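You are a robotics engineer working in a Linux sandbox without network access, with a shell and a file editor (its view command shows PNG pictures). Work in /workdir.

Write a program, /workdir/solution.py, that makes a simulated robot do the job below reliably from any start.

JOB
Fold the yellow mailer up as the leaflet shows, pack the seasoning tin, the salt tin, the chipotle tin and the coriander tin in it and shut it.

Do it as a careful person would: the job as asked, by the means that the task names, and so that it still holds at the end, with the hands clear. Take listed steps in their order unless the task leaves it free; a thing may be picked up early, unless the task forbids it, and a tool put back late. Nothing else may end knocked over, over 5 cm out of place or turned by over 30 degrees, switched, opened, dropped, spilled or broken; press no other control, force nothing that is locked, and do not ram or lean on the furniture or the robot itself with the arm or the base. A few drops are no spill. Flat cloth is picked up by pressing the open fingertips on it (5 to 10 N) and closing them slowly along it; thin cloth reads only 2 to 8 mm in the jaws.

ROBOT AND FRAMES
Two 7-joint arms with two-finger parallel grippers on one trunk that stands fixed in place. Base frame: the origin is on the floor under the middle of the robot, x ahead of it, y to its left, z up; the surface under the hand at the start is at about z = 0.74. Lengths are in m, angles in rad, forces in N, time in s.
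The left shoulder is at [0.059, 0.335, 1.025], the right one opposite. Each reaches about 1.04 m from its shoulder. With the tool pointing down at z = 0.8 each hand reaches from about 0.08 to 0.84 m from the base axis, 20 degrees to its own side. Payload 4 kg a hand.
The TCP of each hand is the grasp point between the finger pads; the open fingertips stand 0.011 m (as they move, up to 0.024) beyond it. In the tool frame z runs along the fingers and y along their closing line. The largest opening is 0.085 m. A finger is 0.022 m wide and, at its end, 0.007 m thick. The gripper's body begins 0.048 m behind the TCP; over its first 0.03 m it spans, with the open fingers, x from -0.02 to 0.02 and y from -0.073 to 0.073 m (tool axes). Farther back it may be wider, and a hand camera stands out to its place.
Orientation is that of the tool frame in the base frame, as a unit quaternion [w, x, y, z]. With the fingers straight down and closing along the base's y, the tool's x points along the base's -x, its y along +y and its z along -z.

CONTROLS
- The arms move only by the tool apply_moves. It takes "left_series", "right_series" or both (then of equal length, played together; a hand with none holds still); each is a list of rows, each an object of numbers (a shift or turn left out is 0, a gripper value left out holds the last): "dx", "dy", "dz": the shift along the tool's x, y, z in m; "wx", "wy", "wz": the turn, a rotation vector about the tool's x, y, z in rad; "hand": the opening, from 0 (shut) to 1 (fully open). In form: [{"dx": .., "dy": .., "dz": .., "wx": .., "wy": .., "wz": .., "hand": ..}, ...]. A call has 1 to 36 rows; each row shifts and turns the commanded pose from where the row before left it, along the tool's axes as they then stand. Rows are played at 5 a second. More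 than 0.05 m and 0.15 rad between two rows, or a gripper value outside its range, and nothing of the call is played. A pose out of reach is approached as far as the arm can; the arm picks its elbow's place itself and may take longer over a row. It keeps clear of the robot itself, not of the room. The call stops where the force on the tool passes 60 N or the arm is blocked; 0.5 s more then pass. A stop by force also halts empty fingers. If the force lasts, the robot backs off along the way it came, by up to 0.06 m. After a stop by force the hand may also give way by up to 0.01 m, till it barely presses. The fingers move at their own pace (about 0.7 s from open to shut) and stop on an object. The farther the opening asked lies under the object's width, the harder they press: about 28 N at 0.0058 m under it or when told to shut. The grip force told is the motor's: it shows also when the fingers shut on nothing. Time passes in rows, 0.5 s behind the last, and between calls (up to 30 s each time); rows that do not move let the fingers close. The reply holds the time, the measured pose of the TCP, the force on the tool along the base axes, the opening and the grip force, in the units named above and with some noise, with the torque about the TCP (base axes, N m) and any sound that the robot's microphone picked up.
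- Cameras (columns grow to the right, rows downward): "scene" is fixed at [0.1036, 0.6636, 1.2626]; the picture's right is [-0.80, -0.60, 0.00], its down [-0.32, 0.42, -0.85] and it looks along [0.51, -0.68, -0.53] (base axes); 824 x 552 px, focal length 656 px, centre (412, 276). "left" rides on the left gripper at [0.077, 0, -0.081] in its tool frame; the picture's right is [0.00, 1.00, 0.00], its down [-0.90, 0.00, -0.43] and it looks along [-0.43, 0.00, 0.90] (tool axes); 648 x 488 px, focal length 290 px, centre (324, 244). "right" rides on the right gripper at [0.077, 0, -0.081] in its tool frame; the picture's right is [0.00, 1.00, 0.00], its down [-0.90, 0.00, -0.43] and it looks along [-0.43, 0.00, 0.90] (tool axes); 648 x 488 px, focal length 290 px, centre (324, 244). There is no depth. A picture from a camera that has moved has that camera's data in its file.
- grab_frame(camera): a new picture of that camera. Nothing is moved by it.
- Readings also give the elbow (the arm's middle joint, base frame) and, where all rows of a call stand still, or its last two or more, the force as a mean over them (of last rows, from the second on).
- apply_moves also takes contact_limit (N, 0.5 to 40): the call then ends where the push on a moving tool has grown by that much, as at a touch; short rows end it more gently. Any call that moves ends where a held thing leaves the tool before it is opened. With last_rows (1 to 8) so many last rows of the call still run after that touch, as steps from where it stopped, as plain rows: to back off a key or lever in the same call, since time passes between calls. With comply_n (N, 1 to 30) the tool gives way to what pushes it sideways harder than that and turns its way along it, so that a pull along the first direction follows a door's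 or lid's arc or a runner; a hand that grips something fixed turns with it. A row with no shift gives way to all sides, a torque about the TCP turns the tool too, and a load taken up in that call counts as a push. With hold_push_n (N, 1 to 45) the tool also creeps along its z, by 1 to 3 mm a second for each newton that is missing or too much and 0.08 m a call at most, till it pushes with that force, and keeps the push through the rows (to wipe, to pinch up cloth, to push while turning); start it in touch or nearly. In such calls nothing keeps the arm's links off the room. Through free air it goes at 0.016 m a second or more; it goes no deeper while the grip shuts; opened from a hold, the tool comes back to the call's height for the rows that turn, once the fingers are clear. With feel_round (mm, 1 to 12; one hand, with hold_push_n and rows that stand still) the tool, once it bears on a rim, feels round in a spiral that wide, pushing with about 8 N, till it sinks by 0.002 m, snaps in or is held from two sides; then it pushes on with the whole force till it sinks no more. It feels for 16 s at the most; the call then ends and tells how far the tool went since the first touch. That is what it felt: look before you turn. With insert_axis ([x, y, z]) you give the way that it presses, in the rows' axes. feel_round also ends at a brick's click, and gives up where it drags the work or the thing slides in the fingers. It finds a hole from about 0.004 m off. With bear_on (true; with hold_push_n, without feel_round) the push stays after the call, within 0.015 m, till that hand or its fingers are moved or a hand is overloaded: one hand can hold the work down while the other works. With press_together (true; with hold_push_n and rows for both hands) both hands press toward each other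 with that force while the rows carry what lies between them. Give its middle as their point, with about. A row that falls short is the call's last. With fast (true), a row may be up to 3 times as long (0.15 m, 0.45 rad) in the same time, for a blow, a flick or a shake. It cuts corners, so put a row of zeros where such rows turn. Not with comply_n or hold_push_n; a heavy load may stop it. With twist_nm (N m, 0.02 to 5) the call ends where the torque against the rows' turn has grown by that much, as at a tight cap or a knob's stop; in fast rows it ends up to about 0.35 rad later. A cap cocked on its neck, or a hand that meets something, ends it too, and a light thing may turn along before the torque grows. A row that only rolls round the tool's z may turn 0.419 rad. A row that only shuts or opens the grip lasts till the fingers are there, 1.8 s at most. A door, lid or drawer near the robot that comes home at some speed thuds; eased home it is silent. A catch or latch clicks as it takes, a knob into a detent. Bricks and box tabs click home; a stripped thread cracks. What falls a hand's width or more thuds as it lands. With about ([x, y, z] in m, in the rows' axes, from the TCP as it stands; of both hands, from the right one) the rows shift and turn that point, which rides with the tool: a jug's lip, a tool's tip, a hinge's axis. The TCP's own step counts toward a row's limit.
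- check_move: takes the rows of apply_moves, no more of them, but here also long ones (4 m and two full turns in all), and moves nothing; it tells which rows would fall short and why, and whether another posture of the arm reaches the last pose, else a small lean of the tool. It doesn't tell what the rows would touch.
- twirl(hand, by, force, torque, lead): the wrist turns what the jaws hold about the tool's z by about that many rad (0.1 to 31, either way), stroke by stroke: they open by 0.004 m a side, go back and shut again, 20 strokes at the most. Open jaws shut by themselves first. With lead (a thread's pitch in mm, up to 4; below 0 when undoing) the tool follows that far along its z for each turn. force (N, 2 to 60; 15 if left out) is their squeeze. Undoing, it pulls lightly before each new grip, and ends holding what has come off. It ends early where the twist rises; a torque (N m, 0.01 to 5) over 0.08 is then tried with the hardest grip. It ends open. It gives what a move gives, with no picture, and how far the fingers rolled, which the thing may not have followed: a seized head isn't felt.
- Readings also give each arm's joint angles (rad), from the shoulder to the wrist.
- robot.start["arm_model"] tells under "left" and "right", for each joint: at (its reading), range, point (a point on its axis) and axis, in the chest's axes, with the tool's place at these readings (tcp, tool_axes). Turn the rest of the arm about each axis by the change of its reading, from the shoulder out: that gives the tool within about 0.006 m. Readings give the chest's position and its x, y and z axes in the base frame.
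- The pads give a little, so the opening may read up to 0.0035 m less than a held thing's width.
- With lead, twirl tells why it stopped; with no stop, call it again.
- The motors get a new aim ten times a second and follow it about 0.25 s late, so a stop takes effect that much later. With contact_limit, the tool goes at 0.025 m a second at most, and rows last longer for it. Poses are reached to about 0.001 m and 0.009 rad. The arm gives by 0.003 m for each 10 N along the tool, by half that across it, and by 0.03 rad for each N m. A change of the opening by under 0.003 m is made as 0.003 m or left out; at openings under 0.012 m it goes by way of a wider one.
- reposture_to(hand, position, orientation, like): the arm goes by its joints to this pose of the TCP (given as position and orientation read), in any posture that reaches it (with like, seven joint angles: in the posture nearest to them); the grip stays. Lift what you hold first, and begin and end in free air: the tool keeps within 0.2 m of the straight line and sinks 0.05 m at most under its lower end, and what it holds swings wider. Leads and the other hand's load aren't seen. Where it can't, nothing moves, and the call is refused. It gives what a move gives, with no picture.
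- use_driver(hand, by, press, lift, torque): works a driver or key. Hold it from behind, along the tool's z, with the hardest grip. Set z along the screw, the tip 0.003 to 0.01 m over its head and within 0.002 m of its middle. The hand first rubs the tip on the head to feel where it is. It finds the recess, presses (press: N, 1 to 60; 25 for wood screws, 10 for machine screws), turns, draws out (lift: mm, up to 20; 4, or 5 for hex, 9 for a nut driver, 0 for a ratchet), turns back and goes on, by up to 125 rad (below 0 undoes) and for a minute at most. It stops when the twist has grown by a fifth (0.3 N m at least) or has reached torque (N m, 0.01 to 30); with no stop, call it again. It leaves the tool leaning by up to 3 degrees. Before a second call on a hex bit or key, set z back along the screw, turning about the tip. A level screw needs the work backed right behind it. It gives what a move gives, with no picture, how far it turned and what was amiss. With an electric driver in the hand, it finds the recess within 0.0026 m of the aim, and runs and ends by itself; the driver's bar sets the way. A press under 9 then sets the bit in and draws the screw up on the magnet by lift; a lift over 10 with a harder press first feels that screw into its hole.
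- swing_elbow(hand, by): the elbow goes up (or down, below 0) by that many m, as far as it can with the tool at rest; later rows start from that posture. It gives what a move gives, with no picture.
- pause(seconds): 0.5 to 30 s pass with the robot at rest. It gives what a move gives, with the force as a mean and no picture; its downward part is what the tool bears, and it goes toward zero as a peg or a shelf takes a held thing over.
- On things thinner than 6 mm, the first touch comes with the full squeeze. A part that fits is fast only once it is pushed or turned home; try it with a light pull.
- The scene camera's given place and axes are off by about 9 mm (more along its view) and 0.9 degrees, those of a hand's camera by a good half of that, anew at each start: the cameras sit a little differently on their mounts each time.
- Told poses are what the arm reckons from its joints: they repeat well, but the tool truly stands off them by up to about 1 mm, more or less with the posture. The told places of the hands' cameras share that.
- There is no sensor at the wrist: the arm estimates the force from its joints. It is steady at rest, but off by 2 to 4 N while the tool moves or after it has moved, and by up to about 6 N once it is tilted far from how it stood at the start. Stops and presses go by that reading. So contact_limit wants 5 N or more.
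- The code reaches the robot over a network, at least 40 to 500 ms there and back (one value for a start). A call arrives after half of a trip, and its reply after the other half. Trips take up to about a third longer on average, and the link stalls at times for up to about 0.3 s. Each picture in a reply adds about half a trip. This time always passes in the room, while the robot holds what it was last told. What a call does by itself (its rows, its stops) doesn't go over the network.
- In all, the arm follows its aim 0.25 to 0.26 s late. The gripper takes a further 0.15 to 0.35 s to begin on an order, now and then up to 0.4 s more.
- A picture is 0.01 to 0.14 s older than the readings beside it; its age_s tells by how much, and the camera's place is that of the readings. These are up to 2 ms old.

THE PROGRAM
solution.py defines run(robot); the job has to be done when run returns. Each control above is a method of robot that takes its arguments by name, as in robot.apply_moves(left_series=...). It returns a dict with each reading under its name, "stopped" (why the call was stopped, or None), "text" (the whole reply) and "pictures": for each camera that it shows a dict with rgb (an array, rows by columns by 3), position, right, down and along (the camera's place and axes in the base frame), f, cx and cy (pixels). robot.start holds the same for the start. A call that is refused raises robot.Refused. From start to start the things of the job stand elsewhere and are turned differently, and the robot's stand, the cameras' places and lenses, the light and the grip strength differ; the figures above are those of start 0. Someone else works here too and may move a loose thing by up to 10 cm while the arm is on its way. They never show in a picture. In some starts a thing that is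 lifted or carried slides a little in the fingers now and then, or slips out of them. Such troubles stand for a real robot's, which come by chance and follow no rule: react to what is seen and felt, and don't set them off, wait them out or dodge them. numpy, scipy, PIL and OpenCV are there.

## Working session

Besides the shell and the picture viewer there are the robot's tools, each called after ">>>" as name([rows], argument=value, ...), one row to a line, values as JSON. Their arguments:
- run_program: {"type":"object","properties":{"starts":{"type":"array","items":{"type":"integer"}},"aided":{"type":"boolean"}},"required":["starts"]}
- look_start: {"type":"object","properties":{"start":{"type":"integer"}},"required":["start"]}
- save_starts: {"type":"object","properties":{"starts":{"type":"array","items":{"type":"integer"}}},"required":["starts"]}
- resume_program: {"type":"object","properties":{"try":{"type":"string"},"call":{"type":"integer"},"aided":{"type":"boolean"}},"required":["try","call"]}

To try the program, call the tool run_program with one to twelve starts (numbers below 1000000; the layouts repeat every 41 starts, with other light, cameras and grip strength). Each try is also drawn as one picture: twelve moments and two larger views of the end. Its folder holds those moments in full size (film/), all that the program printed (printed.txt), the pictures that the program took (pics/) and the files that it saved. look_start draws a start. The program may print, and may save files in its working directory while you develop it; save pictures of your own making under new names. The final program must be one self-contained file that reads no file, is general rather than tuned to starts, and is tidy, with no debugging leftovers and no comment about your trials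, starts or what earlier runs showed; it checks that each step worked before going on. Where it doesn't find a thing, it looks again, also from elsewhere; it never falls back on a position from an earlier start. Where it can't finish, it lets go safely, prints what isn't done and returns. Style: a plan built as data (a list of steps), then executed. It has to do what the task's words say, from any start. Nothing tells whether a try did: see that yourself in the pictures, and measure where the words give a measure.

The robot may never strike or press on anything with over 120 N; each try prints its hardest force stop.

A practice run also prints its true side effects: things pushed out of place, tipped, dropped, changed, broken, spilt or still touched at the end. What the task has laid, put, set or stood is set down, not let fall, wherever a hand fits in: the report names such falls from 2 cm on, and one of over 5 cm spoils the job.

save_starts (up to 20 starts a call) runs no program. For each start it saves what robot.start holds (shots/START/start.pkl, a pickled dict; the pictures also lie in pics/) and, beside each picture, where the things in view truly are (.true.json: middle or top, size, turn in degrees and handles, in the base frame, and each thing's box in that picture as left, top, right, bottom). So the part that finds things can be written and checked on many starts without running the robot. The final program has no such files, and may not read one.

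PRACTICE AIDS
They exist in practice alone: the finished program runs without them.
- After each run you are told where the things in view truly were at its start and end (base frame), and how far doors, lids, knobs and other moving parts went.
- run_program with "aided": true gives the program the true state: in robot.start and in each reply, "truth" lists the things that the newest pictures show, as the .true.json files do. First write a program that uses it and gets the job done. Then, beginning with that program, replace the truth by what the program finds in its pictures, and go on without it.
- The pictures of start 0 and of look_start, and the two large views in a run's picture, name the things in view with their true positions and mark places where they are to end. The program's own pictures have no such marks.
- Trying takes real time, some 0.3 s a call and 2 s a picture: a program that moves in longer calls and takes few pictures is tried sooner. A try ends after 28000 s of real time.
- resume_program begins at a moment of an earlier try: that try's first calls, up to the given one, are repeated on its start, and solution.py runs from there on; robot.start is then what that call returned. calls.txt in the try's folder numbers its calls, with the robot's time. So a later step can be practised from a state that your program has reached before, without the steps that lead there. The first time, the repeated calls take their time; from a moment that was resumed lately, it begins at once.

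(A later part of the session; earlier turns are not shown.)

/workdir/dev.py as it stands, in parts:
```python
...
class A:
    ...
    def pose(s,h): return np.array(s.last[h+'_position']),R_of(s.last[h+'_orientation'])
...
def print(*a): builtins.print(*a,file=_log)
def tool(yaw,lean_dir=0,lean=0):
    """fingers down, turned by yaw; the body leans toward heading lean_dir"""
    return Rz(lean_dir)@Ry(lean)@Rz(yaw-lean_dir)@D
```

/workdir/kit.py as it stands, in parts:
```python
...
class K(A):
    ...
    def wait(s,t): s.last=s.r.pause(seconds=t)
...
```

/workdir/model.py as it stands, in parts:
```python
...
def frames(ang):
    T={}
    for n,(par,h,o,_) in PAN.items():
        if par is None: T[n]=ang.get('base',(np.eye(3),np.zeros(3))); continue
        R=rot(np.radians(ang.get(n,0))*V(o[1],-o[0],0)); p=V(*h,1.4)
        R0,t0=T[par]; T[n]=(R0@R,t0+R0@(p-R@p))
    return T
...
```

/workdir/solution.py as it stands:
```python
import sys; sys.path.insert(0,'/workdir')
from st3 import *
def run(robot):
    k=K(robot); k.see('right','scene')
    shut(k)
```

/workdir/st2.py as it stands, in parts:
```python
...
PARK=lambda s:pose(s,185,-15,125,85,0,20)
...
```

```bash
cd /workdir && cat st1.py st2.py st3.py
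```

```text
from kit import *
def drag(k,cx,cy,yaw,r=100):
    for it in range(4):
        k.see(msg='drag')
        cur=k.T['mailer']['yaw']; d=(yaw-cur+180)%360-180; goal=V(cx,cy,740)
        if abs(d)<3 and np.linalg.norm(goal-k.o)<8: return
        d=np.clip(d,-60,60); o=k.o.copy()
        k.M=Rz(-90); k.o=o
        P=lambda s,u,z:((lambda q:(q,tool(s,90,0,18),0))(k.M.T@(goal-o)*u+Rz(d*(u-.5))@V(s*r,0,z)))
        k.mv2({s:[P(s,0,70),P(s,0,12)] for s in (1,-1)})
        k.mv2({s:[P(s,0,-5)] for s in (1,-1)},8)
        k.mv2({s:[P(s,u,-5) for u in np.linspace(0,1,7)[1:]] for s in (1,-1)},12,True)
        k.mv2({s:[P(s,1,12),P(s,1,90)] for s in (1,-1)},20)
def squeeze(k,s,E,L,amount):
    """E(t,L): pose at angle t, radius L. returns the radius to command"""
    k.mv(s,[E(0,L+7,40),E(0,L+7,8)]); k.mv(s,[E(0,L+7)],10)
    k.mv(s,[E(0,L-4)],3,True)
    e=E(0,L)[0]; u=E(0,L+1)[0]-e
    return L+(k.at(s)[0]-e)@u-amount
def back(k):
    k.mv2({1:[pose(1,25,-125,80,0,90,5)],-1:[pose(-1,-15,82,90,0,0,35)]}); k.hold(-1,pose(-1,-15,82,0,0,0,35))
    def E(t,L,dz=-2):
        c=V(51.4,dz)+L*cs(t)*[-1,1]-V(6.5,0); return pose(1,25,c[0],c[1],0,90,5)
    L=squeeze(k,1,E,161,3)
    k.mv(1,[E(t,L) for t in (0,1.5,3,5,8,12,18,25,32,40,50)],7,True)
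    k.wait(3); k.see('left',msg='M',frame=False)
    k.mv(1,[E(50,185),E(30,200)],15)
    k.mv(1,[pose(1,60,-150,150,0,0,20),pose(1,60,-30,150,100,0,30),pose(1,60,-30,60,100,0,30)])
    k.mv2({1:[pose(1,60,-30,12,100,0,30)],-1:[pose(-1,60,70,110,0,0,35)]},8)
    k.hold(1,pose(1,60,-30,0,100,0,30),via=6)
    k.see('right',msg='floor down')
    R=tool(-1,90,8,52)
    rod=lambda t,x=98,y=190,off=8:touch({'back':t},'wingL',-x,y,R,off=off)
    p=pose(-1,150,185,14,90,8,52)
    k.mv(-1,[(p[0]+[0,0,110],R,0),p])
    k.mv(-1,[pose(-1,92,188,14,90,8,52)],10)
    k.mv(-1,[rod(t) for t in (20,30,45,60,75,90,102)],10,True)
    k.wait(3)
    k.mv(-1,[rod(t) for t in (80,60,42)],20)
    k.up(1,50); k.mv(1,[pose(1,165,0,60,0,0,25,60)]); k.hold(1,pose(1,168,0,0,0,0,25,60))
    k.see('right',msg='rod set')
    R2=tool(-1,90,25,52)
    k.mv(-1,[rod(t) for t in (55,70,85,98)],12)
    k.mv(-1,[touch({'back':t},'back',-x,y,R2,off=o) for t,x,y,o in ((101,85,170,4),(104,75,140,1),(108,62,112,0),(114,55,97,0),(122,55,97,0),(130,55,97,0),(139,55,97,0))],8,True)
    k.wait(7); k.see('right',msg='over')
    k.mv(-1,[touch({'back':t},'back',-55,97,R2) for t in (120,100,85,72)],12)
    k.out(-1,110)
    k.up(1,50)
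    k.see('right',msg='back set')
def front(k):
    k.mv(1,[pose(1,150,-60,140,0,0,10),pose(1,120,-110,140,-90,0,0),pose(1,60,-125,100,-180,90,5)])
    k.mv(-1,[pose(-1,200,80,150,90,0,45),pose(-1,190,-10,150,90,0,35),pose(-1,8,10,100,90,-5,30)])
    k.hold(-1,pose(-1,0,20,0,90,-8,30),24)
    def E(t,L,dz=-2):
        c=V(-51.4,dz)+L*cs(t)*[-1,1]-V(6.5,0)
        return pose(1,25,c[0],c[1],-180,90,5)
    L=squeeze(k,1,E,58,7)
    t,R,g=k.cm(-1)
    k.mv2({1:[E(0,L)],-1:[(t+[0,-3,0],R,g)]},3,True)
    k.mv(1,[E(t,L) for t in (5,10,15,20,26,33,41,50,58)],8,True)
    k.wait(2); k.see('left',msg='lifted')
    k.mv(1,[E(55,72),E(30,90)],20)
    front2(k)
def front2(k):
    P=lambda t,lean,r=45:touch({'front':t},'front',35,-51.4-r,tool(1,-90,-85,lean))
    k.mv(1,[P(25,0,85),P(10,30,75)],20)
    k.mv(1,[P(11,30)]+[P(t,l) for t,l in ((25,30),(40,30),(55,30),(70,30),(85,30),(100,28),(112,26),(125,24),(139,22))],8,True)
    k.wait(7); k.see('left',msg='over')
    k.mv(1,[P(t,l) for t,l in ((120,25),(100,28),(85,30),(70,30))],12)
    k.out(1,50)
    k.see('left',msg='front set')
    k.mv(1,[pose(1,150,-110,110,-90,0,10),pose(1,150,-110,110,0,0,10),pose(1,150,-110,110,90,0,20)])
def ears(k,s,top=132):
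    n=SN[s]; a={'front':k.ang['front'],'back':k.ang['back']}
    F=lambda t:touch(dict(a,**{'fear'+n:t}),'fear'+n,s*117,-80,tool(s,90,-10,25))
    p=F(-20); k.mv(s,[(p[0]+[0,0,70],p[1],0),p])
    k.mv(s,[F(t) for t in np.linspace(0,top,10)],8,True)
    k.wait(6); k.see(HN[-s],msg='fear over')
    k.mv(s,[F(t) for t in np.linspace(top,55,6)],12)
    def B(t):
        d=np.interp(t,[0,60,135],[10,0,-25])
        return touch(dict(a,**{'bear'+n:t}),'bear'+n,s*117,82,tool(s,90+d,d,55))
    p=B(-25)
    k.mv(s,[pose(s,160,-30,60,90,0,40),pose(s,165,50,35,100,10,55),pose(s,160,90,30,100,10,55),p])
    k.mv(s,[B(t) for t in np.linspace(0,top,10)],8,True)
    k.wait(6); k.see(HN[-s],msg='bear over')
    k.mv(s,[B(t) for t in np.linspace(top,55,6)],12)
    k.out(s,50)
    k.see(HN[-s],'scene',msg='bear set')
def swap(k,s):
    """hand s becomes the holder"""
    k.up(-s,100)
    k.mv2({s:[pose(s,150,-10,110,90,0,30)],-s:[pose(-s,150,-10,110,90,0,25)]})
    k.mv(s,[pose(s,20,-5,100,90,0,25)]); k.hold(s,pose(s,20,-5,0,90,0,25),20)
def side_up(k,s):
    n=SN[s]
    k.hold(-s,pose(-s,35,-5,0,90,0,20),20)
    def E(t,L,dz=-2):
        c=V(150,dz)+L*cs(t)+V(6.5,0); return pose(s,c[0],-24,c[1],90,180,5)
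    k.mv(s,[E(0,67,110)])
    L=squeeze(k,s,E,59.5,5.5)
    k.mv(s,[E(t,L) for t in (0,5,10,16,23,31,41)],8,True); k.wait(2); k.see(HN[-s],msg='lift')
    k.mv(s,[E(41,75),E(25,85)],20)
    k.see(HN[-s],msg='lift set')
    P=lambda o,t,i,x,lean:touch({'outer'+n:o,'top'+n:t,'inner'+n:i},'inner'+n,s*x,-10,tool(s,90,0,lean))
    k.mv(s,[P(0,0,25,240,30),P(0,0,7,225,30)],20)
    k.mv(s,[P(0,0,9,205,30)]+[P(o,5,20,200,32) for o in (0,10,20,35,50)]+[P(o,6,24,x,32) for o,x in ((65,192),(80,185),(92,185))],12,True); k.see(HN[-s],msg='up')
def knee(k,s):
    n=SN[s]
    P=lambda o,t,i,x,lean:touch({'outer'+n:o,'top'+n:t,'inner'+n:i},'inner'+n,s*x,-10,tool(s,90,0,lean))
    for t in (15,30,50,75):
        k.mv(s,[P(97,t,25,185,30)],8,True); k.see(HN[-s],msg=f'knee{t}')
    k.see('scene',HN[s])
def roll(k,s):
    n=SN[s]
    P=lambda o,t,i,x,lean:touch({'outer'+n:o,'top'+n:t,'inner'+n:i},'inner'+n,s*x,-10,tool(s,90,0,lean))
    k.mv(s,[P(96,65,55,190,20),P(95,70,65,193,10)],8,True); k.see(HN[-s],msg='knee more')
    k.wait(4)
    k.out(s,70); k.see(HN[-s],msg='knee set')
    G=lambda xo,gap,z:pose(s,xo-gap/2,0,z,90,0,0,gap)
    k.mv(s,[G(96,50,125)])
    k.mv(s,[G(96,50,80),G(96,50,60)],10,True); k.see(HN[-s],msg='down60')
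    k.mv(s,[G(94,48,40),G(92,44,28)],8,True); k.see(HN[-s],msg='down28')
    for g in (32,22,14,10):
        k.mv(s,[G(91,g,25 if g>20 else 22)]*2,8,True); k.see(HN[-s],msg=f'gap{g}')
    k.see('scene',HN[s])
def G(s,xo,zo,lean,gap,y=0):
    c=V(xo,zo)-gap/2*cs(-lean); return pose(s,c[0],y,c[1],90,0,lean,gap)
def roll2(k,s):
    n=SN[s]
    p=G(s,130,30,30,85)
    k.mv(s,[(p[0]-p[1][:,2]*90,p[1],85),(p[0]-p[1][:,2]*80,p[1],85)])
    k.mv(s,[p],15,True); k.see(HN[-s],msg='straddle')
    k.mv(s,[G(s,115,35,35,85),G(s,102,40,42,85),G(s,90,42,48,85)],10,True); k.see(HN[-s],msg='upright')
    for a in ((90,42,45,68),(90,42,30,58),(90,38,12,52),(90,28,0,38),(90,22,0,24),(90,20,0,15),(90,20,0,9)):
        k.mv(s,[G(s,*a)]*2,8,True,ramp=True); k.see(HN[-s],msg=str(a))
    k.see('scene',HN[s])
from st1 import *
def earb(t): return float(np.interp(t,[135,143,149,158],[0,-18,-36,-68]))
FLAP=lambda s,z=0:pose(s,168,0,z,0,0,25,60)
MID=lambda s,z=0,x=0:pose(s,x,-8,z,90,-15,30)
def back2(k,top=158):
    """from the rod-set state: right hand on side flap"""
    R=tool(-1,90,8,52)
    rod=lambda t,x=98,y=190,off=8:touch({'back':t},'wingL',-x,y,R,off=off)
    R2=tool(-1,90,25,52); R3=tool(-1,90,25,42)
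    k.mv(-1,[rod(t) for t in (55,70,85,98)],12)
    k.mv(-1,[touch({'back':t},'back',-x,y,r,off=o) for t,x,y,o,r in ((101,85,170,4,R2),(104,75,140,1,R2),(108,62,112,0,R2),(114,55,97,0,R2),(122,45,97,0,R2),(130,35,97,0,R3),(139,30,97,0,R3),(149,30,97,0,R3),(top,30,97,0,R3))],8,True)
    k.wait(7); k.see('right',msg='over')
    k.mv(-1,[touch({'back':t},'back',-30,97,R3) for t in (140,120,100,85)],12)
    t,R,g=k.cm(-1); k.mv(-1,[(t+[-60,15,60],R,0),(t+[-130,15,80],R,0)])
    k.see('right',msg='back set')
def front3(k,top=158):
    k.up(1,60)
    k.mv(1,[pose(1,150,-60,140,0,0,10),pose(1,120,-110,140,-90,0,0),pose(1,60,-125,100,-180,90,5)])
    k.mv(-1,[pose(-1,200,80,150,90,0,45),pose(-1,190,10,150,90,0,35),pose(-1,170,5,100,90,-10,38),pose(-1,110,15,40,90,-10,38)])
    k.hold(-1,pose(-1,90,19,0,90,-10,38),24,15)
    def E(t,L,dz=-2):
        c=V(-51.4,dz)+L*cs(t)*[-1,1]-V(6.5,0)
        return pose(1,-76,c[0],c[1],-180,90,5)
    L=squeeze(k,1,E,58,7)
    t,R,g=k.cm(-1)
    k.mv2({1:[E(0,L)],-1:[(t+[0,-3,0],R,g)]},3,True)
    k.mv(1,[E(t,L) for t in (5,10,15,20,26,33,41,50,58)],8,True)
    k.wait(2); k.see('left',msg='lifted')
    k.mv(1,[E(55,72),E(30,90)],20)
    k.see('left',msg='lift set')
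    P=lambda t,lean,r=45:touch({'front':t},'front',-64,-51.4-r,tool(1,-90,-70,lean))
    k.mv(1,[P(25,0,85),P(10,30,75)],20)
    k.mv(1,[P(11,30)]+[P(t,30) for t in (25,40,55,70,85,100,112,125,139,149,top)],8,True)
    k.wait(7); k.see('left',msg='over')
    k.mv(1,[P(t,30) for t in (140,120,100,85,70)],12)
    k.out(1,50)
    k.see('left',msg='front set')
    k.mv(1,[pose(1,150,-110,110,-90,0,10),pose(1,150,-80,130,0,0,10),pose(1,180,-30,130,85,0,20)])
    k.up(-1,30); k.out(-1,110); k.mv(-1,[pose(-1,150,-10,110,90,0,25),MID(-1,100)]); k.hold(-1,MID(-1),20)
def earposes(s,a):
    n=SN[s]; rr=lambda t:np.interp(t,[60,140],[121,124])
    F=lambda t:touch(dict(a,**{'fear'+n:t}),'fear'+n,s*rr(t),-66,tool(s,85,np.interp(t,[0,90],[-85,0]),np.interp(t,[0,90],[15,22])))
    def B(t):
        d=np.interp(t,[0,60,135],[10,0,-25])
        return touch(dict(a,**{'bear'+n:t}),'bear'+n,s*rr(t),70,tool(s,87+min(d,0),d,55))
    return F,B
def ears2(k,s,top=140):
    F,B=earposes(s,{'front':min(91,k.ang['front']),'back':min(91,k.ang['back'])})
    k.mv(s,[pose(s,185,0,110,85,0,40),pose(s,185,60,45,87,10,55),pose(s,160,95,30,87,10,55),pose(s,120,92,20,87,10,55)])
    k.mv(s,[B(t) for t in np.linspace(0,top,11)],8,True)
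    k.wait(6); k.see(HN[-s],msg='bear over')
    k.mv(s,[B(t) for t in np.linspace(top,70,6)],12)
    k.out(s,70)
    p=F(-40); k.mv(s,[pose(s,160,-40,100,90,0,30),(p[0]+[0,0,70],p[1],0)]); k.see(HN[s],HN[-s],msg='bear set')
    k.mv(s,[p])
    k.mv(s,[F(t) for t in np.linspace(-20,top,12)],8,True)
    k.wait(6); k.see(HN[-s],msg='fear over')
    k.mv(s,[F(t) for t in np.linspace(top,70,6)],12); k.out(s,70); k.see(HN[s],HN[-s],msg='fear set')
def swap2(k,s):
    k.up(-s,110)
    k.mv2({s:[pose(s,150,-15,110,90,0,30)],-s:[pose(-s,180,-20,120,85,0,20)]})
    k.mv(s,[MID(s,100)]); k.hold(s,MID(s),20)

def repush(k,s):
    P=lambda t:touch({'front':t},'front',s*45,-100,tool(s,85,-60,12))
    p=P(55); k.mv(s,[pose(s,160,-40,120,85,0,15),(p[0]+[0,0,60],p[1],0),p])
    k.mv(s,[P(80),P(95)],6,True); k.wait(3); k.see(HN[s],msg='front pushed'); k.mv(s,[P(60)],10); k.see(HN[s],HN[-s],msg='released'); k.up(s,60)

PARK=lambda s:pose(s,185,-15,125,85,0,20)
HOLD=lambda s,z=0:pose(s,25,-8,z,85,-10,14)
def reback(k,s):
    P=lambda t:touch({'back':t},'back',s*65,100,tool(s,87,20,55))
    k.mv(s,[PARK(s),pose(s,195,60,70,87,10,55),pose(s,160,110,65,87,20,55),P(65)])
    k.mv(s,[P(96)],5,True); k.wait(1); k.see(HN[-s],msg='pushed'); k.mv(s,[P(65)],10); k.see(HN[-s],msg='released')
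    k.mv(s,[pose(s,160,110,65,87,20,55),pose(s,195,60,70,87,10,55),PARK(s)])
def side2(k,s):
    n=SN[s]
    def E(t,L,dz=-2):
        c=V(150,dz)+L*cs(t)+V(6.5,0); return pose(s,c[0],-8,c[1],85,180,5)
    k.mv(s,[E(0,67,110)])
    L=squeeze(k,s,E,59.5,5.5)
    k.mv(s,[E(t,L) for t in (0,5,10,16,23,31,41)],8,True); k.wait(2); k.see(HN[-s],msg='lift')
    k.mv(s,[E(41,75),E(25,85)],20)
    P=lambda o,t,i,x,lean:touch({'outer'+n:o,'top'+n:t,'inner'+n:i},'inner'+n,s*x,-12,tool(s,87,-8,lean))
    k.mv(s,[P(0,0,25,240,30),P(0,0,7,225,30)],20)
    k.mv(s,[P(0,0,9,205,30)]+[P(o,5,20,200,32) for o in (0,10,20,35,50)]+[P(o,6,24,x,32) for o,x in ((65,192),(80,180),(92,172))],12,True); k.see(HN[-s],msg='up')
    for t,i,x in ((20,25,173),(40,28,177),(60,35,183),(75,50,190)):
        k.mv(s,[P(97,t,i,x,32)],6,True); k.see(HN[s],HN[-s],msg=f'knee{t}')
    k.wait(5)
    k.out(s,70); k.see(HN[s],HN[-s],msg='knee set')
def G2(s,xo,zo,lean,gap,y=-10):
    c=V(xo,zo)-gap/2*cs(-lean); return (V(s*c[0],y,c[1]),Rx(3)@tool(s,90,0,lean),gap)
def roll3(k,s):
    p=G2(s,130,30,30,85); q=(p[0]-p[1][:,2]*85,p[1],0)
    k.mv(s,[q]); k.see(HN[s],msg='free'); k.mv(s,[(q[0],q[1],85)]*4)
    k.mv(s,[p],15,True)
    k.mv(s,[G2(s,115,35,35,85),G2(s,102,40,42,85),G2(s,90,42,48,85)],10,True); k.see(HN[s],HN[-s],msg='upright')
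    for a in ((90,42,45,68),(90,42,30,56),(90,36,18,46),(90,26,11,33),(90,23,6,22),(90,22,2,14),(90,22,0,8)):
        k.mv(s,[G2(s,*a)]*2,8,True,ramp=True); k.see(HN[s],HN[-s],msg=str(a))
    k.wait(3); k.rep([s])
    k.mv(s,[G2(s,96,22,0,22)]*3,8,True); k.see(HN[s],HN[-s],'scene',msg='open')
def grip_wall(k,s):
    p=lambda z,g:(V(s*85,-10,z),Rx(3)@tool(s,90),g)
    k.mv(s,[p(24,22)]); k.mv(s,[p(24,3)]); k.mv(s,[p(18,3)],3,True)
from st2 import *
def pack(k,s,name,X,z0,w):
    k.see('scene',HN[s])
    T=k.T[name]; c=k.M.T@(V(*T['centre'])*1000-k.o); print(name,T)
    a=(T['yaw']-k.T['mailer']['yaw'])
    a=a%180-180 if s>0 else a%180
    if s>0 and a<-170: a+=180
    if s<0 and a>170: a-=180
    R0=Rx(5)@tool(s,90)
    P=lambda z,g:(V(c[0],c[1],z)+Rz(a)@V(0,-5,0),Rz(a)@R0,g)
    k.mv(s,[(P(130,60)[0],Rz(a/2)@R0,60),P(90,60)]); k.mv(s,[P(25,60),P(4,60)],20)
    k.mv(s,[P(4,w-4)]); k.rep([s]); k.mv(s,[P(30,w-4),P(120,w-4)],25)
    Q=lambda z,g,x=X:(V(s*x,-2,z),R0,g)
    k.mv(s,[(PARK(s)[0],Rz(a/2)@R0,w-4),Q(120,w-4,100),Q(100,w-4),Q(z0+16,w-4)]); k.see(HN[s])
    k.mv(s,[Q(z0+1,w-4)],3,True,contact_limit=6)
    t,R,g=k.cm(s); k.mv(s,[(t,R,w+5)]*4,show=True); k.mv(s,[(t+[0,-4,100],R,w+5)],20); k.see(HN[s]); print(k.T[name])
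    k.mv(s,[PARK(s)])
def lidposes(a):
    Rl,tl=frames(a)['lid']; at=lambda x,y:Rl@V(x,y,1.4)+tl
    grip=lambda s,x,g:(at(s*x,165),tool(s,0,0,75),g)
    FL=lambda t:touch(dict(a,flap=t),'flap',5,208.9+40,tool(1,85,-90,np.interp(t,[0,90,150],[-10,8,8])))
    top=lambda s,dz:(at(-s*5,208.9)+[0,0,dz],tool(s,85,0,15),0)
    def W(s,t):
        n=SN[s]; return touch(dict(a,**{'wing'+n:t}),'wing'+n,s*112,151,tool(s,85,np.interp(t,[0,90,170],[10,0,-4]),72))
    return grip,FL,top,W
def lid(k,ftop=176,wtop=166):
    a=dict(back=k.ang['back'],lid=k.ang.get('lid',0)); grip,FL,top,W=lidposes(a)
    p=grip(-1,62,30); k.mv(-1,[pose(-1,220,0,150,45,0,45,30),(p[0]-p[1][:,2]*95,p[1],30)]); k.mv(-1,[p],15); k.mv(-1,[grip(-1,62,0)],show=True)
    p=FL(-25); k.mv(1,[pose(1,170,0,240,85,0,10),(V(40,p[0][1],240),p[1],0),p])
    k.mv(1,[FL(t) for t in np.linspace(0,ftop,13)],8,True); k.wait(7); k.see('left','right',msg='flap over')
    k.mv(1,[FL(t) for t in np.linspace(ftop,90,7)],10); k.up(1,45); k.see('right','left',msg='flap set')
    k.mv(1,[top(1,25),top(1,8)]); k.mv(1,[top(1,-8)],4,True)
    k.mv(-1,[grip(-1,62,30)]*4); k.out(-1,100)
    wing(k,-1,W,wtop)
    k.up(1,50); k.mv2({1:[pose(1,200,20,190,85,0,40)],-1:[pose(-1,150,20,210,85,0,30)]})
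    k.mv(-1,[top(-1,40),top(-1,8)]); k.mv(-1,[top(-1,-8)],4,True)
    wing(k,1,W,wtop)
    k.up(-1,50); k.mv2({s:[pose(s,185,-15,200,85,0,20)] for s in (1,-1)}); k.see('left','right','scene',msg='bent')
def wing(k,s,W,wtop):
    p=W(s,-25); k.mv(s,[(p[0]-p[1][:,2]*80,p[1],0),p])
    k.mv(s,[W(s,t) for t in np.linspace(0,wtop,13)],8,True); k.wait(7); k.see(HN[s],HN[-s],msg='wing over')
    k.mv(s,[W(s,t) for t in np.linspace(wtop,80,7)],10); k.out(s,70); k.see(HN[s],HN[-s],msg='wing set')
def straddle(th,ph,drop,x=25):
    H=V(51.4,59.2); d=lambda a:V(-np.sin(np.radians(a)),np.cos(np.radians(a))); n=lambda a:V(np.cos(np.radians(a)),np.sin(np.radians(a)))
    F=H+99.7*d(th); z=F[1]-drop
    on=lambda P,a:(P+1.4*n(a)+d(a)*(z-P[1]-1.4*n(a)[1])/d(a)[1])[0]
    y1=on(H,th); y0=on(F,th+ph) if ph else y1-80
    return pose(1,x,(y0+y1)/2,z,0,0,0,y1-y0)
def shut(k):
    k.mv(-1,[pose(-1,150,10,130,85,0,30),pose(-1,89,10,72,85,0,30)]); k.mv(-1,[pose(-1,88,10,55,85,0,30)],4,True)
    t,R,g=straddle(0,0,24); t=t+[0,10,0]
    k.mv(1,[pose(1,150,10,220,45,0,5,80),(t+[0,0,60],R,g),(t,R,g)])
    k.mv(1,[straddle(th,0,24) for th in (0,10,20,30,40)],8,True); k.see('right','left',msg='40')
    for a in ((50,100,26),(56,117,26),(62,117,26),(68,111,22),(75,103,15)):
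        k.mv(1,[straddle(*a)]*2,6,True,ramp=True); k.see('right','left',msg=str(a))
    k.mv(1,[pose(1,25,-20,64,0,0,0,70)],5,True); k.see('right','left',msg='down')
    k.up(1,60); k.see('right','left',msg='free')
    P=lambda z:pose(1,25,-35,z,85,0,0)
    k.mv(1,[P(120),P(85)])
    for z in (64,60,56,50): k.mv(1,[P(z)],4,True); k.see('right','left',msg=f'press{z}')
    k.wait(5); k.up(1,80); k.up(-1,60); k.mv2({s:[PARK(s)] for s in (1,-1)}); k.see('right','left','scene',msg='end')
    k.wait(10); k.see('right',msg='later')
```

```bash
cd /workdir && ls runs/042_start0 runs/042_start0/pics | tail -50; ls runs/043_start0 runs/043_start0/pics; ls; cat mont.py
```

```text
runs/042_start0:
calls.txt
film
film.png
log.txt
pics
printed.txt
solution.py

runs/042_start0/pics:
425_scene.json
425_scene.png
426_right.json
426_right.png
427_scene.json
427_scene.png
434_left.json
434_left.png
435_right.json
435_right.png
438_right.json
438_right.png
439_left.json
439_left.png
448_left.json
448_left.png
449_right.json
449_right.png
452_left.json
452_left.png
453_right.json
453_right.png
462_right.json
462_right.png
463_left.json
463_left.png
466_right.json
466_right.png
467_left.json
467_left.png
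470_left.json
470_left.png
471_right.json
471_right.png
472_scene.json
472_scene.png
runs/043_start0:
calls.txt
film
film.png
log.txt
pics
printed.txt
solution.py

runs/043_start0/pics:
474_scene.json
474_scene.png
475_right.json
475_right.png
476_scene.json
476_scene.png
481_right.json
481_right.png
482_left.json
482_left.png
484_right.json
484_right.png
485_left.json
485_left.png
487_right.json
487_right.png
488_left.json
488_left.png
490_right.json
490_right.png
491_left.json
491_left.png
493_right.json
493_right.png
494_left.json
494_left.png
496_right.json
496_right.png
497_left.json
497_left.png
499_right.json
499_right.png
500_left.json
500_left.png
503_right.json
503_right.png
504_left.json
504_left.png
509_right.json
509_right.png
510_left.json
510_left.png
512_right.json
512_right.png
513_left.json
513_left.png
515_right.json
515_right.png
516_left.json
516_left.png
518_right.json
518_right.png
519_left.json
519_left.png
L
__pycache__
dev.py
g2.py
geo.py
kit.py
model.py
mont.py
pics
runs
shots
solution.py
st1.py
st2.py
st3.py
start0
summ.py
t1.py
import sys,glob
from PIL import Image
# usage: mont.py [pattern] [cols] [scale] [slice] ; newest run
d=sorted(glob.glob('runs/*'))[-1]
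pat=sys.argv[1] if len(sys.argv)>1 else 'pics/*.png'
if pat.startswith('runs'): f=sorted(glob.glob(pat))
else: f=[x for x in sorted(glob.glob(d+'/'+pat)) if '/000_' not in x]
cols=int(sys.argv[2]) if len(sys.argv)>2 else 3
sc=float(sys.argv[3]) if len(sys.argv)>3 else 1
if len(sys.argv)>4: f=eval('f['+sys.argv[4]+']')
w,h=int(648*sc),int(488*sc)
W=Image.new('RGB',(w*cols,h*((len(f)+cols-1)//cols)))
for i,n in enumerate(f):
    im=Image.open(n); im.thumbnail((w,h)) if sc<=1 else None
    W.paste(im,(w*(i%cols),h*(i//cols)))
W.save('pics/m.png'); print(len(f))
```

```bash
cd /workdir && python3 mont.py 'runs/042_start0/pics/47*.png' 2 1
```

```text
3
```

View /workdir/pics/m.png

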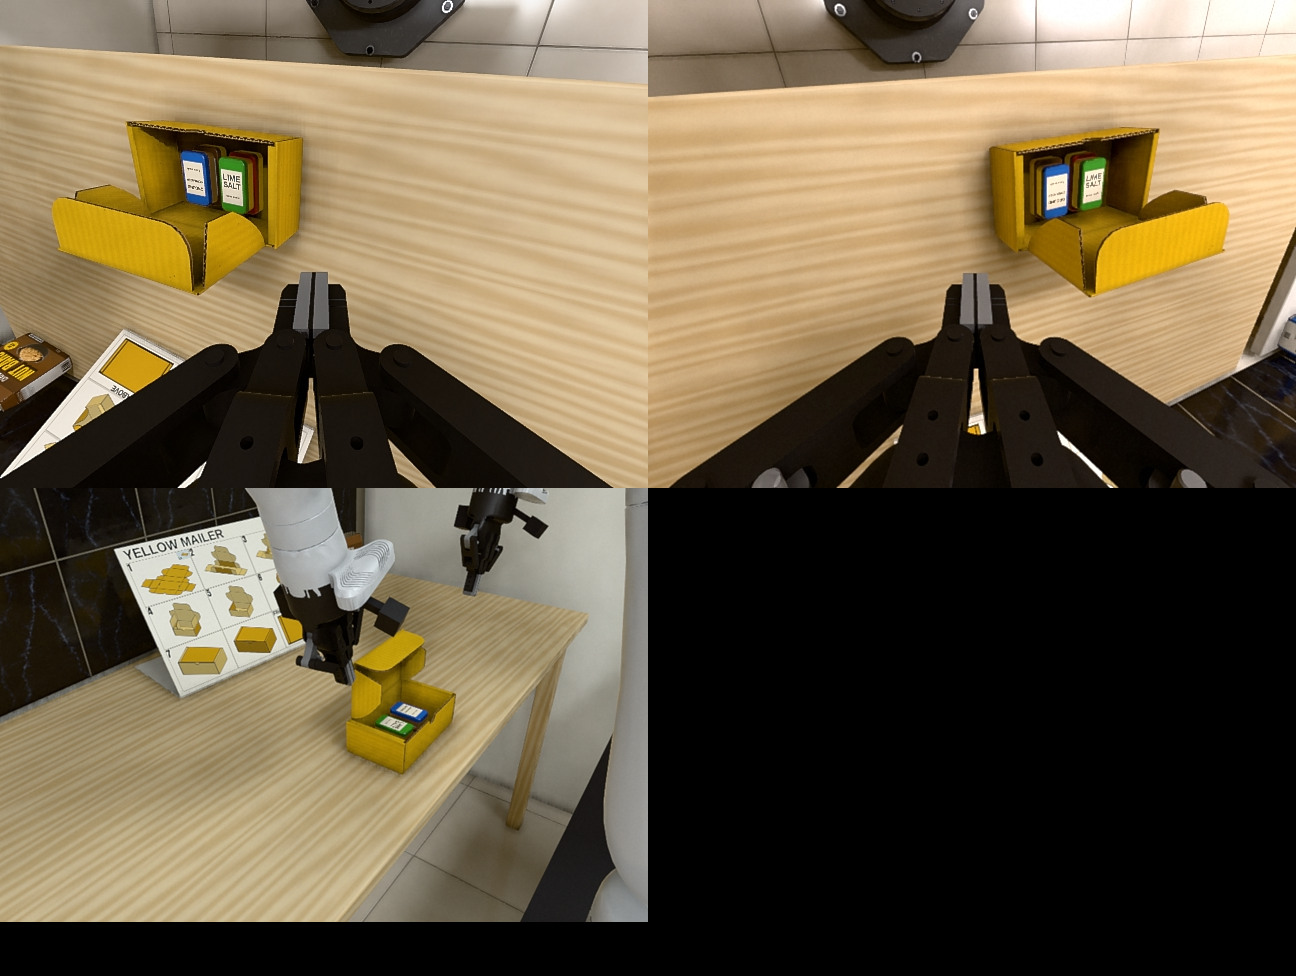

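```bash
cd /workdir
cat >> st3.py <<'E'
def corner(a,th):
    """highest point of the lid's free edge"""
    Rl,tl=frames(dict(a,lid=th+90-a['back']))['lid']; return Rl@V(0,208.9,1.4)+tl
def straddle2(a,th,ph,drop,x=0,gap=None):
    Rb,tb=frames(a)['back']; H=(Rb@V(0,109.2,1.4)+tb)[1:]
    d=lambda a:V(-np.sin(np.radians(a)),np.cos(np.radians(a))); n=lambda a:V(np.cos(np.radians(a)),np.sin(np.radians(a)))
    F=H+99.7*d(th); z=F[1]-drop
    on=lambda P,a:(P+1.4*n(a)+d(a)*(z-P[1]-1.4*n(a)[1])/d(a)[1])[0]
    y1=on(H,th); y0=y1-gap if gap else on(F,th+ph)
    return pose(1,x,(y0+y1)/2,z,0,0,0,y1-y0)
def shut2(k):
    a=dict(back=k.ang['back']); th0=k.ang.get('lid',0)+a['back']-90
    see=lambda m:k.see('left','right',msg=m,frame=False)
    def must(st):
        if st: raise SystemExit
    C=lambda th,c:(corner(a,th)+[0,0,1.8-c],tool(1,85),0)
    must(k.mv2({1:[pose(1,100,20,220,85),C(th0,-40),C(th0,-8)],-1:[pose(-1,200,-15,140,85,0,25)]*3}))
    must(k.mv(1,[C(th0,5)],4,True)); see('pressed')
    for ths in ((3,8,14,20),(27,35,42),(49,55)):
        must(k.mv(1,[C(t,np.interp(t,[10,35],[5,1.5])) for t in ths],6,True)); see(f'arc{ths[-1]}')
    k.wait(7)
    must(k.mv(1,[C(t,1) for t in (48,40,32,24,16)],8)); k.up(1,30); see('lid set')
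    th=k.ang['lid']+k.ang['back']-90
    p=straddle2(a,th,0,14,gap=80)
    must(k.mv(1,[(p[0]+[0,0,50],tool(1,45),80),(p[0]+[0,5,40],p[1],80),(p[0]+[0,5,0],p[1],80)]))
    must(k.mv(1,[straddle2(a,t,0,d,gap=80) for t,d in ((th,14),(40,21),(48,25))],6,True)); see('48')
    for q in ((52,100,26),(56,117,26),(62,117,26),(68,111,22),(75,103,15)):
        must(k.mv(1,[straddle2(a,*q)]*2,6,True,ramp=True)); see(str(q))
    must(k.mv(1,[pose(1,0,-20,64,0,0,0,70)],5,True)); see('down')
    k.wait(5)
    k.up(1,60); see('free')
    P=lambda z:pose(1,0,-35,z,0,0,0)
    k.mv(1,[P(120),P(95)])
    for z in (64,60,56,50): must(k.mv(1,[P(z)],4,True)); see(f'press{z}')
    k.wait(7); k.up(1,80); k.mv(1,[pose(1,100,-15,150,45),PARK(1)]); k.see('right','left','scene',msg='end')
    k.wait(10); k.see('right',msg='later')
E
sed -i 's/shut(k)/shut2(k)/' solution.py
```

```text
(no output)
```

>>> resume_program(try="runs/042_start0", call=411, aided=true)

```text
start 0: the program crashed; ended at 756 s after 2 calls; force stops 0; side effects: none; picture: runs/044_start0/film.png
truly, at the start (base frame, m): yellow mailer middle [0.487, 0.023, 0.741], turned -69.0 degrees; seasoning tin middle [0.431, 0.333, 0.749], turned -157.0 degrees; yellow mailer inside top [0.491, 0.025, 0.743], turned -69.0 degrees; salt tin middle [0.565, 0.308, 0.749], turned 136.0 degrees; chipotle tin middle [0.502, -0.334, 0.749], turned -171.0 degrees; coriander tin middle [0.654, -0.383, 0.749], turned -150.0 degrees; yellow mailer right inner wall middle [0.552, -0.146, 0.741], turned to -0.0 degrees (shut 90.0, open 0.0); yellow mailer right wall top middle [0.54, -0.117, 0.741], turned to -0.0 degrees (shut 90.0, open 0.0); yellow mailer right front ear middle [0.451, -0.105, 0.741], turned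 to -0.0 degrees (shut 90.0, open 0.0); yellow mailer right outer wall middle [0.529, -0.086, 0.741], turned to -0.0 degrees (shut 90.0, open 0.0); yellow mailer right back ear middle [0.599, -0.049, 0.741], turned to 0.0 degrees (shut 90.0, open 0.0); yellow mailer left back ear middle [0.523, 0.152, 0.741], turned to 0.0 degrees (shut 90.0, open 0.0); yellow mailer left wall top middle [0.434, 0.163, 0.741], turned to -0.0 degrees (shut 90.0, open 0.0); yellow mailer left outer wall middle [0.445, 0.133, 0.741], turned to -0.0 degrees (shut 90.0, open 0.0); yellow mailer left inner wall middle [0.423, 0.193, 0.741], turned to -0.0 degrees (shut 90.0, open 0.0); yellow mailer left lid wing middle [0.601, 0.172, 0.741], turned to 0.0 degrees (shut 90.0, open 0.0)
truly, at the end (base frame, m): yellow mailer middle [0.452, 0.008, 0.741], turned -90.0 degrees; seasoning tin middle [0.455, 0.034, 0.752], turned 91.0 degrees; yellow mailer inside top [0.456, 0.008, 0.743], turned -90.0 degrees; salt tin middle [0.454, 0.032, 0.77], turned 90.0 degrees; chipotle tin middle [0.455, -0.016, 0.752], turned -89.0 degrees; coriander tin middle [0.455, -0.018, 0.77], turned -89.0 degrees; yellow mailer left lid wing middle [0.481, 0.083, 0.849], turned to 98.4 degrees (shut 90.0, open 0.0); yellow mailer right lid wing middle [0.482, -0.066, 0.849], turned to 97.0 degrees (shut 90.0, open 0.0); yellow mailer left wall top middle [0.451, 0.094, 0.8], turned to 83.4 degrees (shut 90.0, open 0.0); yellow mailer right wall top middle [0.452, -0.077, 0.8], turned to 80.1 degrees (shut 90.0, open 0.0); yellow mailer tuck flap middle [0.477, 0.009, 0.897], turned to 93.5 degrees (shut 90.0, open 0.0); yellow mailer left outer wall middle [0.451, 0.097, 0.771], turned to 89.5 degrees (shut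 90.0, open 0.0); yellow mailer right outer wall middle [0.452, -0.08, 0.771], turned to 89.6 degrees (shut 90.0, open 0.0); yellow mailer left inner wall middle [0.451, 0.09, 0.772], turned to 95.8 degrees (shut 90.0, open 0.0); yellow mailer right inner wall middle [0.452, -0.073, 0.772], turned to 99.1 degrees (shut 90.0, open 0.0); yellow mailer right back ear middle [0.481, -0.077, 0.769], turned to 89.4 degrees (shut 90.0, open 0.0)
truly, parts that move: yellow mailer right inner wall turns from 90 (shut) to 0 (open) degrees: -0 at the start, -0 to 99.1 on the way, 99.1 at the end; yellow mailer right wall top turns from 90 (shut) to 0 (open) degrees: -0 at the start, -0 to 80.1 on the way, 80.1 at the end; yellow mailer right front ear turns from 90 (shut) to 0 (open) degrees: -0 at the start, -0 to -0 on the way, -0 at the end; yellow mailer right outer wall turns from 90 (shut) to 0 (open) degrees: -0 at the start, -0 to 89.6 on the way, 89.6 at the end; yellow mailer right back ear turns from 90 (shut) to 0 (open) degrees: 0 at the start, 0 to 89.4 on the way, 89.4 at the end; yellow mailer left back ear turns from 90 (shut) to 0 (open) degrees: 0 at the start, 0 to 0 on the way, 0 at the end; yellow mailer left wall top turns from 90 (shut) to 0 (open) degrees: -0 at the start, -0 to 83.4 on the way, 83.4 at the end; yellow mailer left outer wall turns from 90 (shut) to 0 (open) degrees: -0 at the start, -0 to 89.5 on the way, 89.5 at the end
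Traceback (most recent call last):
  File "solution.py", line 5, in run
    shut2(k)
    ~~~~~^^^
  File "/workdir/st3.py", line 74, in shut2
    a=dict(back=k.ang['back']); th0=k.ang.get('lid',0)+a['back']-90
                ~~~~~^^^^^^^^
KeyError: 'back'
```

```bash
cd /workdir && ./L | sed -E 's/(bear|fear|inner|outer|top)[LR]=-?[0-9]+ ?//g'
```

```text
/workdir/runs/044_start0
  [] [0.452, 0.008, 0.741] -90.0  flap=94 wingL=98 wingR=97
    ~~~~~^^^
  File "/workdir/st3.py", line 74, in shut2
    a=dict(back=k.ang['back']); th0=k.ang.get('lid',0)+a['back']-90
                ~~~~~^^^^^^^^
KeyError: 'back'
```

```bash
cd /workdir && tail -3 runs/042_start0/log.txt; head -3 runs/042_start0/log.txt; grep -o 'back=[0-9]*\|lid=-\?[0-9]*' runs/043_start0/log.txt | head; sed -i "s/a=dict(back=k.ang\['back'\]); th0/k.ang.setdefault('back',88); a=dict(back=k.ang['back']); th0/" st3.py
```

```text
  [wing over] [0.452, 0.008, 0.742] -90.0  back=90 bearL=89 bearR=90 fearL=89 fearR=89 flap=95 front=90 innerL=96 innerR=99 outerL=90 outerR=90 topL=83 topR=80 wingL=98 wingR=163
  [wing set] [0.452, 0.008, 0.741] -90.0  back=90 bearL=89 bearR=90 fearL=89 fearR=89 flap=95 front=90 innerL=96 innerR=99 outerL=90 outerR=90 topL=83 topR=80 wingL=98 wingR=97
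  [bent] [0.452, 0.008, 0.741] -90.0  back=90 bearL=89 bearR=89 fearL=89 fearR=89 flap=94 front=90 innerL=96 innerR=99 outerL=90 outerR=90 topL=83 topR=80 wingL=98 wingR=97
  [] [0.45, 0.008, 0.741] -90.0  bearR=89 fearL=89 innerL=96 innerR=99 outerL=90 outerR=90 topL=83 topR=80
t=666  l (-61.6,53.0,114.9) e(0.3,0.6,-0.1) F(0.3,-0.4,1.1) g2.8 
t=674  r (2.9,31.7,125.9) e(-1.9,-5.4,6.1) F(1.2,-8.2,10.5) g0.0 
back=91
lid=3
back=91
lid=3
back=91
lid=5
back=91
lid=10
back=91
lid=17
```

>>> resume_program(try="runs/042_start0", call=411, aided=true)

```text
start 0: the program ran to its end; ended at 862 s after 68 calls; force stops 0; side effects: none; picture: runs/045_start0/film.png
truly, at the start (base frame, m): yellow mailer middle [0.487, 0.023, 0.741], turned -69.0 degrees; seasoning tin middle [0.431, 0.333, 0.749], turned -157.0 degrees; yellow mailer inside top [0.491, 0.025, 0.743], turned -69.0 degrees; salt tin middle [0.565, 0.308, 0.749], turned 136.0 degrees; chipotle tin middle [0.502, -0.334, 0.749], turned -171.0 degrees; coriander tin middle [0.654, -0.383, 0.749], turned -150.0 degrees; yellow mailer right inner wall middle [0.552, -0.146, 0.741], turned to -0.0 degrees (shut 90.0, open 0.0); yellow mailer right wall top middle [0.54, -0.117, 0.741], turned to -0.0 degrees (shut 90.0, open 0.0); yellow mailer right front ear middle [0.451, -0.105, 0.741], turned to -0.0 degrees (shut 90.0, open 0.0); yellow mailer right outer wall middle [0.529, -0.086, 0.741], turned to -0.0 degrees (shut 90.0, open 0.0); yellow mailer right back ear middle [0.599, -0.049, 0.741], turned to 0.0 degrees (shut 90.0, open 0.0); yellow mailer left back ear middle [0.523, 0.152, 0.741], turned to 0.0 degrees (shut 90.0, open 0.0); yellow mailer left wall top middle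 [0.434, 0.163, 0.741], turned to -0.0 degrees (shut 90.0, open 0.0); yellow mailer left outer wall middle [0.445, 0.133, 0.741], turned to -0.0 degrees (shut 90.0, open 0.0); yellow mailer left inner wall middle [0.423, 0.193, 0.741], turned to -0.0 degrees (shut 90.0, open 0.0); yellow mailer left lid wing middle [0.601, 0.172, 0.741], turned to 0.0 degrees (shut 90.0, open 0.0)
truly, at the end (base frame, m): yellow mailer middle [0.458, 0.008, 0.741], turned -90.0 degrees; seasoning tin middle [0.461, 0.034, 0.752], turned 91.0 degrees; salt tin middle [0.46, 0.033, 0.77], turned 91.0 degrees; chipotle tin middle [0.46, -0.017, 0.752], turned -90.0 degrees; coriander tin middle [0.459, -0.02, 0.77], turned -89.0 degrees; yellow mailer right wall top middle [0.459, -0.077, 0.8], turned to 80.1 degrees (shut 90.0, open 0.0); yellow mailer right lid wing middle [0.457, -0.067, 0.811], turned to 96.8 degrees (shut 90.0, open 0.0); yellow mailer right outer wall middle [0.459, -0.081, 0.771], turned to 89.6 degrees (shut 90.0, open 0.0); yellow mailer right inner wall middle [0.459, -0.073, 0.772], turned to 99.1 degrees (shut 90.0, open 0.0); yellow mailer left wall top middle [0.458, 0.093, 0.8], turned to 83.5 degrees (shut 90.0, open 0.0); yellow mailer left lid wing middle [0.456, 0.082, 0.811], turned to 98.2 degrees (shut 90.0, open 0.0); yellow mailer left outer wall middle [0.458, 0.096, 0.771], turned to 89.6 degrees (shut 90.0, open 0.0); yellow mailer tuck flap middle [0.402, 0.008, 0.861], turned to 23.4 degrees (shut 90.0, open 0.0); yellow mailer lid middle [0.468, 0.008, 0.828], turned to 55.3 degrees (shut 90.0, open 0.0); yellow mailer front wall middle [0.407, 0.008, 0.77], turned to 90.9 degrees (shut 90.0, open 0.0); yellow mailer back wall middle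 [0.51, 0.008, 0.771], turned to 90.3 degrees (shut 90.0, open 0.0)
truly, parts that move: yellow mailer right inner wall turns from 90 (shut) to 0 (open) degrees: -0 at the start, -0 to 99.1 on the way, 99.1 at the end; yellow mailer right wall top turns from 90 (shut) to 0 (open) degrees: -0 at the start, -0 to 80.1 on the way, 80.1 at the end; yellow mailer right front ear turns from 90 (shut) to 0 (open) degrees: -0 at the start, -0 to 89.5 on the way, 89.5 at the end; yellow mailer right outer wall turns from 90 (shut) to 0 (open) degrees: -0 at the start, -0 to 89.6 on the way, 89.6 at the end; yellow mailer right back ear turns from 90 (shut) to 0 (open) degrees: 0 at the start, 0 to 89.4 on the way, 89.4 at the end; yellow mailer left back ear turns from 90 (shut) to 0 (open) degrees: 0 at the start, 0 to 0 on the way, 0 at the end; yellow mailer left wall top turns from 90 (shut) to 0 (open) degrees: -0 at the start, -0 to 83.5 on the way, 83.5 at the end; yellow mailer left outer wall turns from 90 (shut) to 0 (open) degrees: -0 at the start, -0 to 89.6 on the way, 89.6 at the end
```

```bash
cd /workdir && ./L | sed -E 's/(bear|fear|inner|outer|top)[LR]=-?[0-9]+ ?//g'
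```

```text
/workdir/runs/045_start0
  [] [0.452, 0.008, 0.741] -90.0  flap=94 wingL=98 wingR=97
t=760  r (0.1,57.3,159.9) e(0.1,0.3,4.3) F(1.7,0.5,8.3) g0.0 
  [pressed] [0.452, 0.008, 0.742] -90.0  back=90 flap=94 wingL=98 wingR=97
t=764  r (0.3,19.8,152.7) e(0.3,0.4,1.6) F(1.6,1.6,2.8) g0.0 
  [arc20] [0.452, 0.008, 0.741] -90.0  back=91 flap=94 front=90 lid=20 wingL=98 wingR=97
t=768  r (-0.2,-13.9,134.5) e(-0.2,-0.7,0.9) F(0.1,1.0,-0.2) g0.0 
  [arc42] [0.452, 0.008, 0.741] -90.0  back=91 flap=93 front=90 lid=40 wingL=98 wingR=97
t=771  r (-0.2,-29.3,117.5) e(-0.2,-1.1,0.8) F(1.0,0.4,1.6) g0.0 
  [arc55] [0.452, 0.008, 0.741] -90.0  back=91 flap=93 front=90 lid=54 wingL=98 wingR=97
  [lid set] [0.452, 0.008, 0.741] -90.0  back=91 flap=93 front=90 lid=31 wingL=98 wingR=97
t=792  r (-0.2,-31.3,101.7) e(-0.3,-0.5,0.7) F(0.8,0.5,2.1) g80.5 
  [48] [0.451, 0.009, 0.741] -90.0  back=91 flap=93 front=90 lid=43 wingL=98 wingR=97
t=795  r (0.1,-16.0,94.6) e(0.2,-0.9,0.3) F(-0.2,0.0,1.0) g49.9 
  [(52, 100, 26)] [0.45, 0.008, 0.741] -90.0  back=91 flap=107 front=90 lid=47 wingL=98 wingR=97
t=799  r (-0.4,-11.3,91.3) e(-0.4,-0.4,1.7) F(-0.1,1.0,2.2) g49.9 
  [(56, 117, 26)] [0.449, 0.008, 0.741] -90.0  back=91 flap=117 front=90 lid=46 wingL=98 wingR=97
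t=802  r (-0.9,-10.9,84.4) e(-0.9,-1.5,4.0) F(0.2,-2.8,9.3) g55.9 
  [(62, 117, 26)] [0.449, 0.008, 0.741] -90.0  back=91 flap=116 front=90 lid=50 wingL=98 wingR=97
t=806  r (-1.1,-11.7,78.2) e(-1.1,-1.1,2.8) F(-0.4,0.0,4.6) g63.9 
  [(68, 111, 22)] [0.449, 0.008, 0.741] -90.0  back=91 flap=117 front=90 lid=55 wingL=98 wingR=97
t=808  r (-0.7,-12.2,74.7) e(-0.6,0.6,5.0) F(-0.3,1.5,8.8) g62.1 
  [(75, 103, 15)] [0.448, 0.008, 0.741] -90.0  back=91 flap=116 front=90 lid=58 wingL=98 wingR=97
t=811  r (-0.7,-19.5,66.9) e(-0.7,0.3,2.6) F(0.0,2.7,4.7) g70.8 
  [down] [0.448, 0.008, 0.741] -90.0  back=91 flap=101 front=90 lid=76 wingL=98 wingR=97
  [free] [0.446, 0.008, 0.741] -90.0  back=91 flap=93 front=90 lid=46 wingL=98 wingR=97
  (held thing stop)
t=826  r (-0.4,-35.6,67.0) e(-0.4,-0.5,3.0) F(0.2,-2.8,6.5) g0.0 
  [press64] [0.458, 0.008, 0.741] -90.0  back=91 flap=63 front=91 lid=85 wingL=98 wingR=97
t=829  r (-0.3,-35.5,65.6) e(-0.2,-0.5,5.6) F(-0.2,-2.9,10.5) g0.0 
  [press60] [0.458, 0.008, 0.741] -90.0  back=91 flap=55 front=91 lid=86 wingL=98 wingR=97
t=831  r (-0.3,-35.8,64.3) e(-0.2,-0.7,8.3) F(1.0,-4.5,17.0) g0.0 
  [press56] [0.458, 0.008, 0.741] -90.0  back=91 flap=44 front=91 lid=86 wingL=98 wingR=97
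t=834  r (-0.3,-35.1,63.0) e(-0.2,-0.1,13.0) F(2.0,-5.5,24.8) g0.0 
  [press50] [0.458, 0.008, 0.741] -90.0  back=90 front=91 lid=90 wingL=98 wingR=97
  [end] [0.458, 0.008, 0.741] -90.0  back=90 flap=23 front=91 lid=55 wingL=98 wingR=97
  [later] [0.458, 0.008, 0.741] -90.0  back=90 flap=23 front=91 lid=55 wingL=98 wingR=97
```

```bash
cd /workdir && python3 - <<'E'
import glob
from PIL import Image
f=sorted(glob.glob('runs/045_start0/pics/*_left.png'))
print(len(f))
W=Image.new('RGB',(400*4,400*3))
for i,n in enumerate(f[4:16]):
    W.paste(Image.open(n).crop((40,60,300,320)).resize((400,400),Image.LANCZOS).rotate(180),(400*(i%4),400*(i//4)))
W.save('pics/m.png')
E
```

```text
18
```

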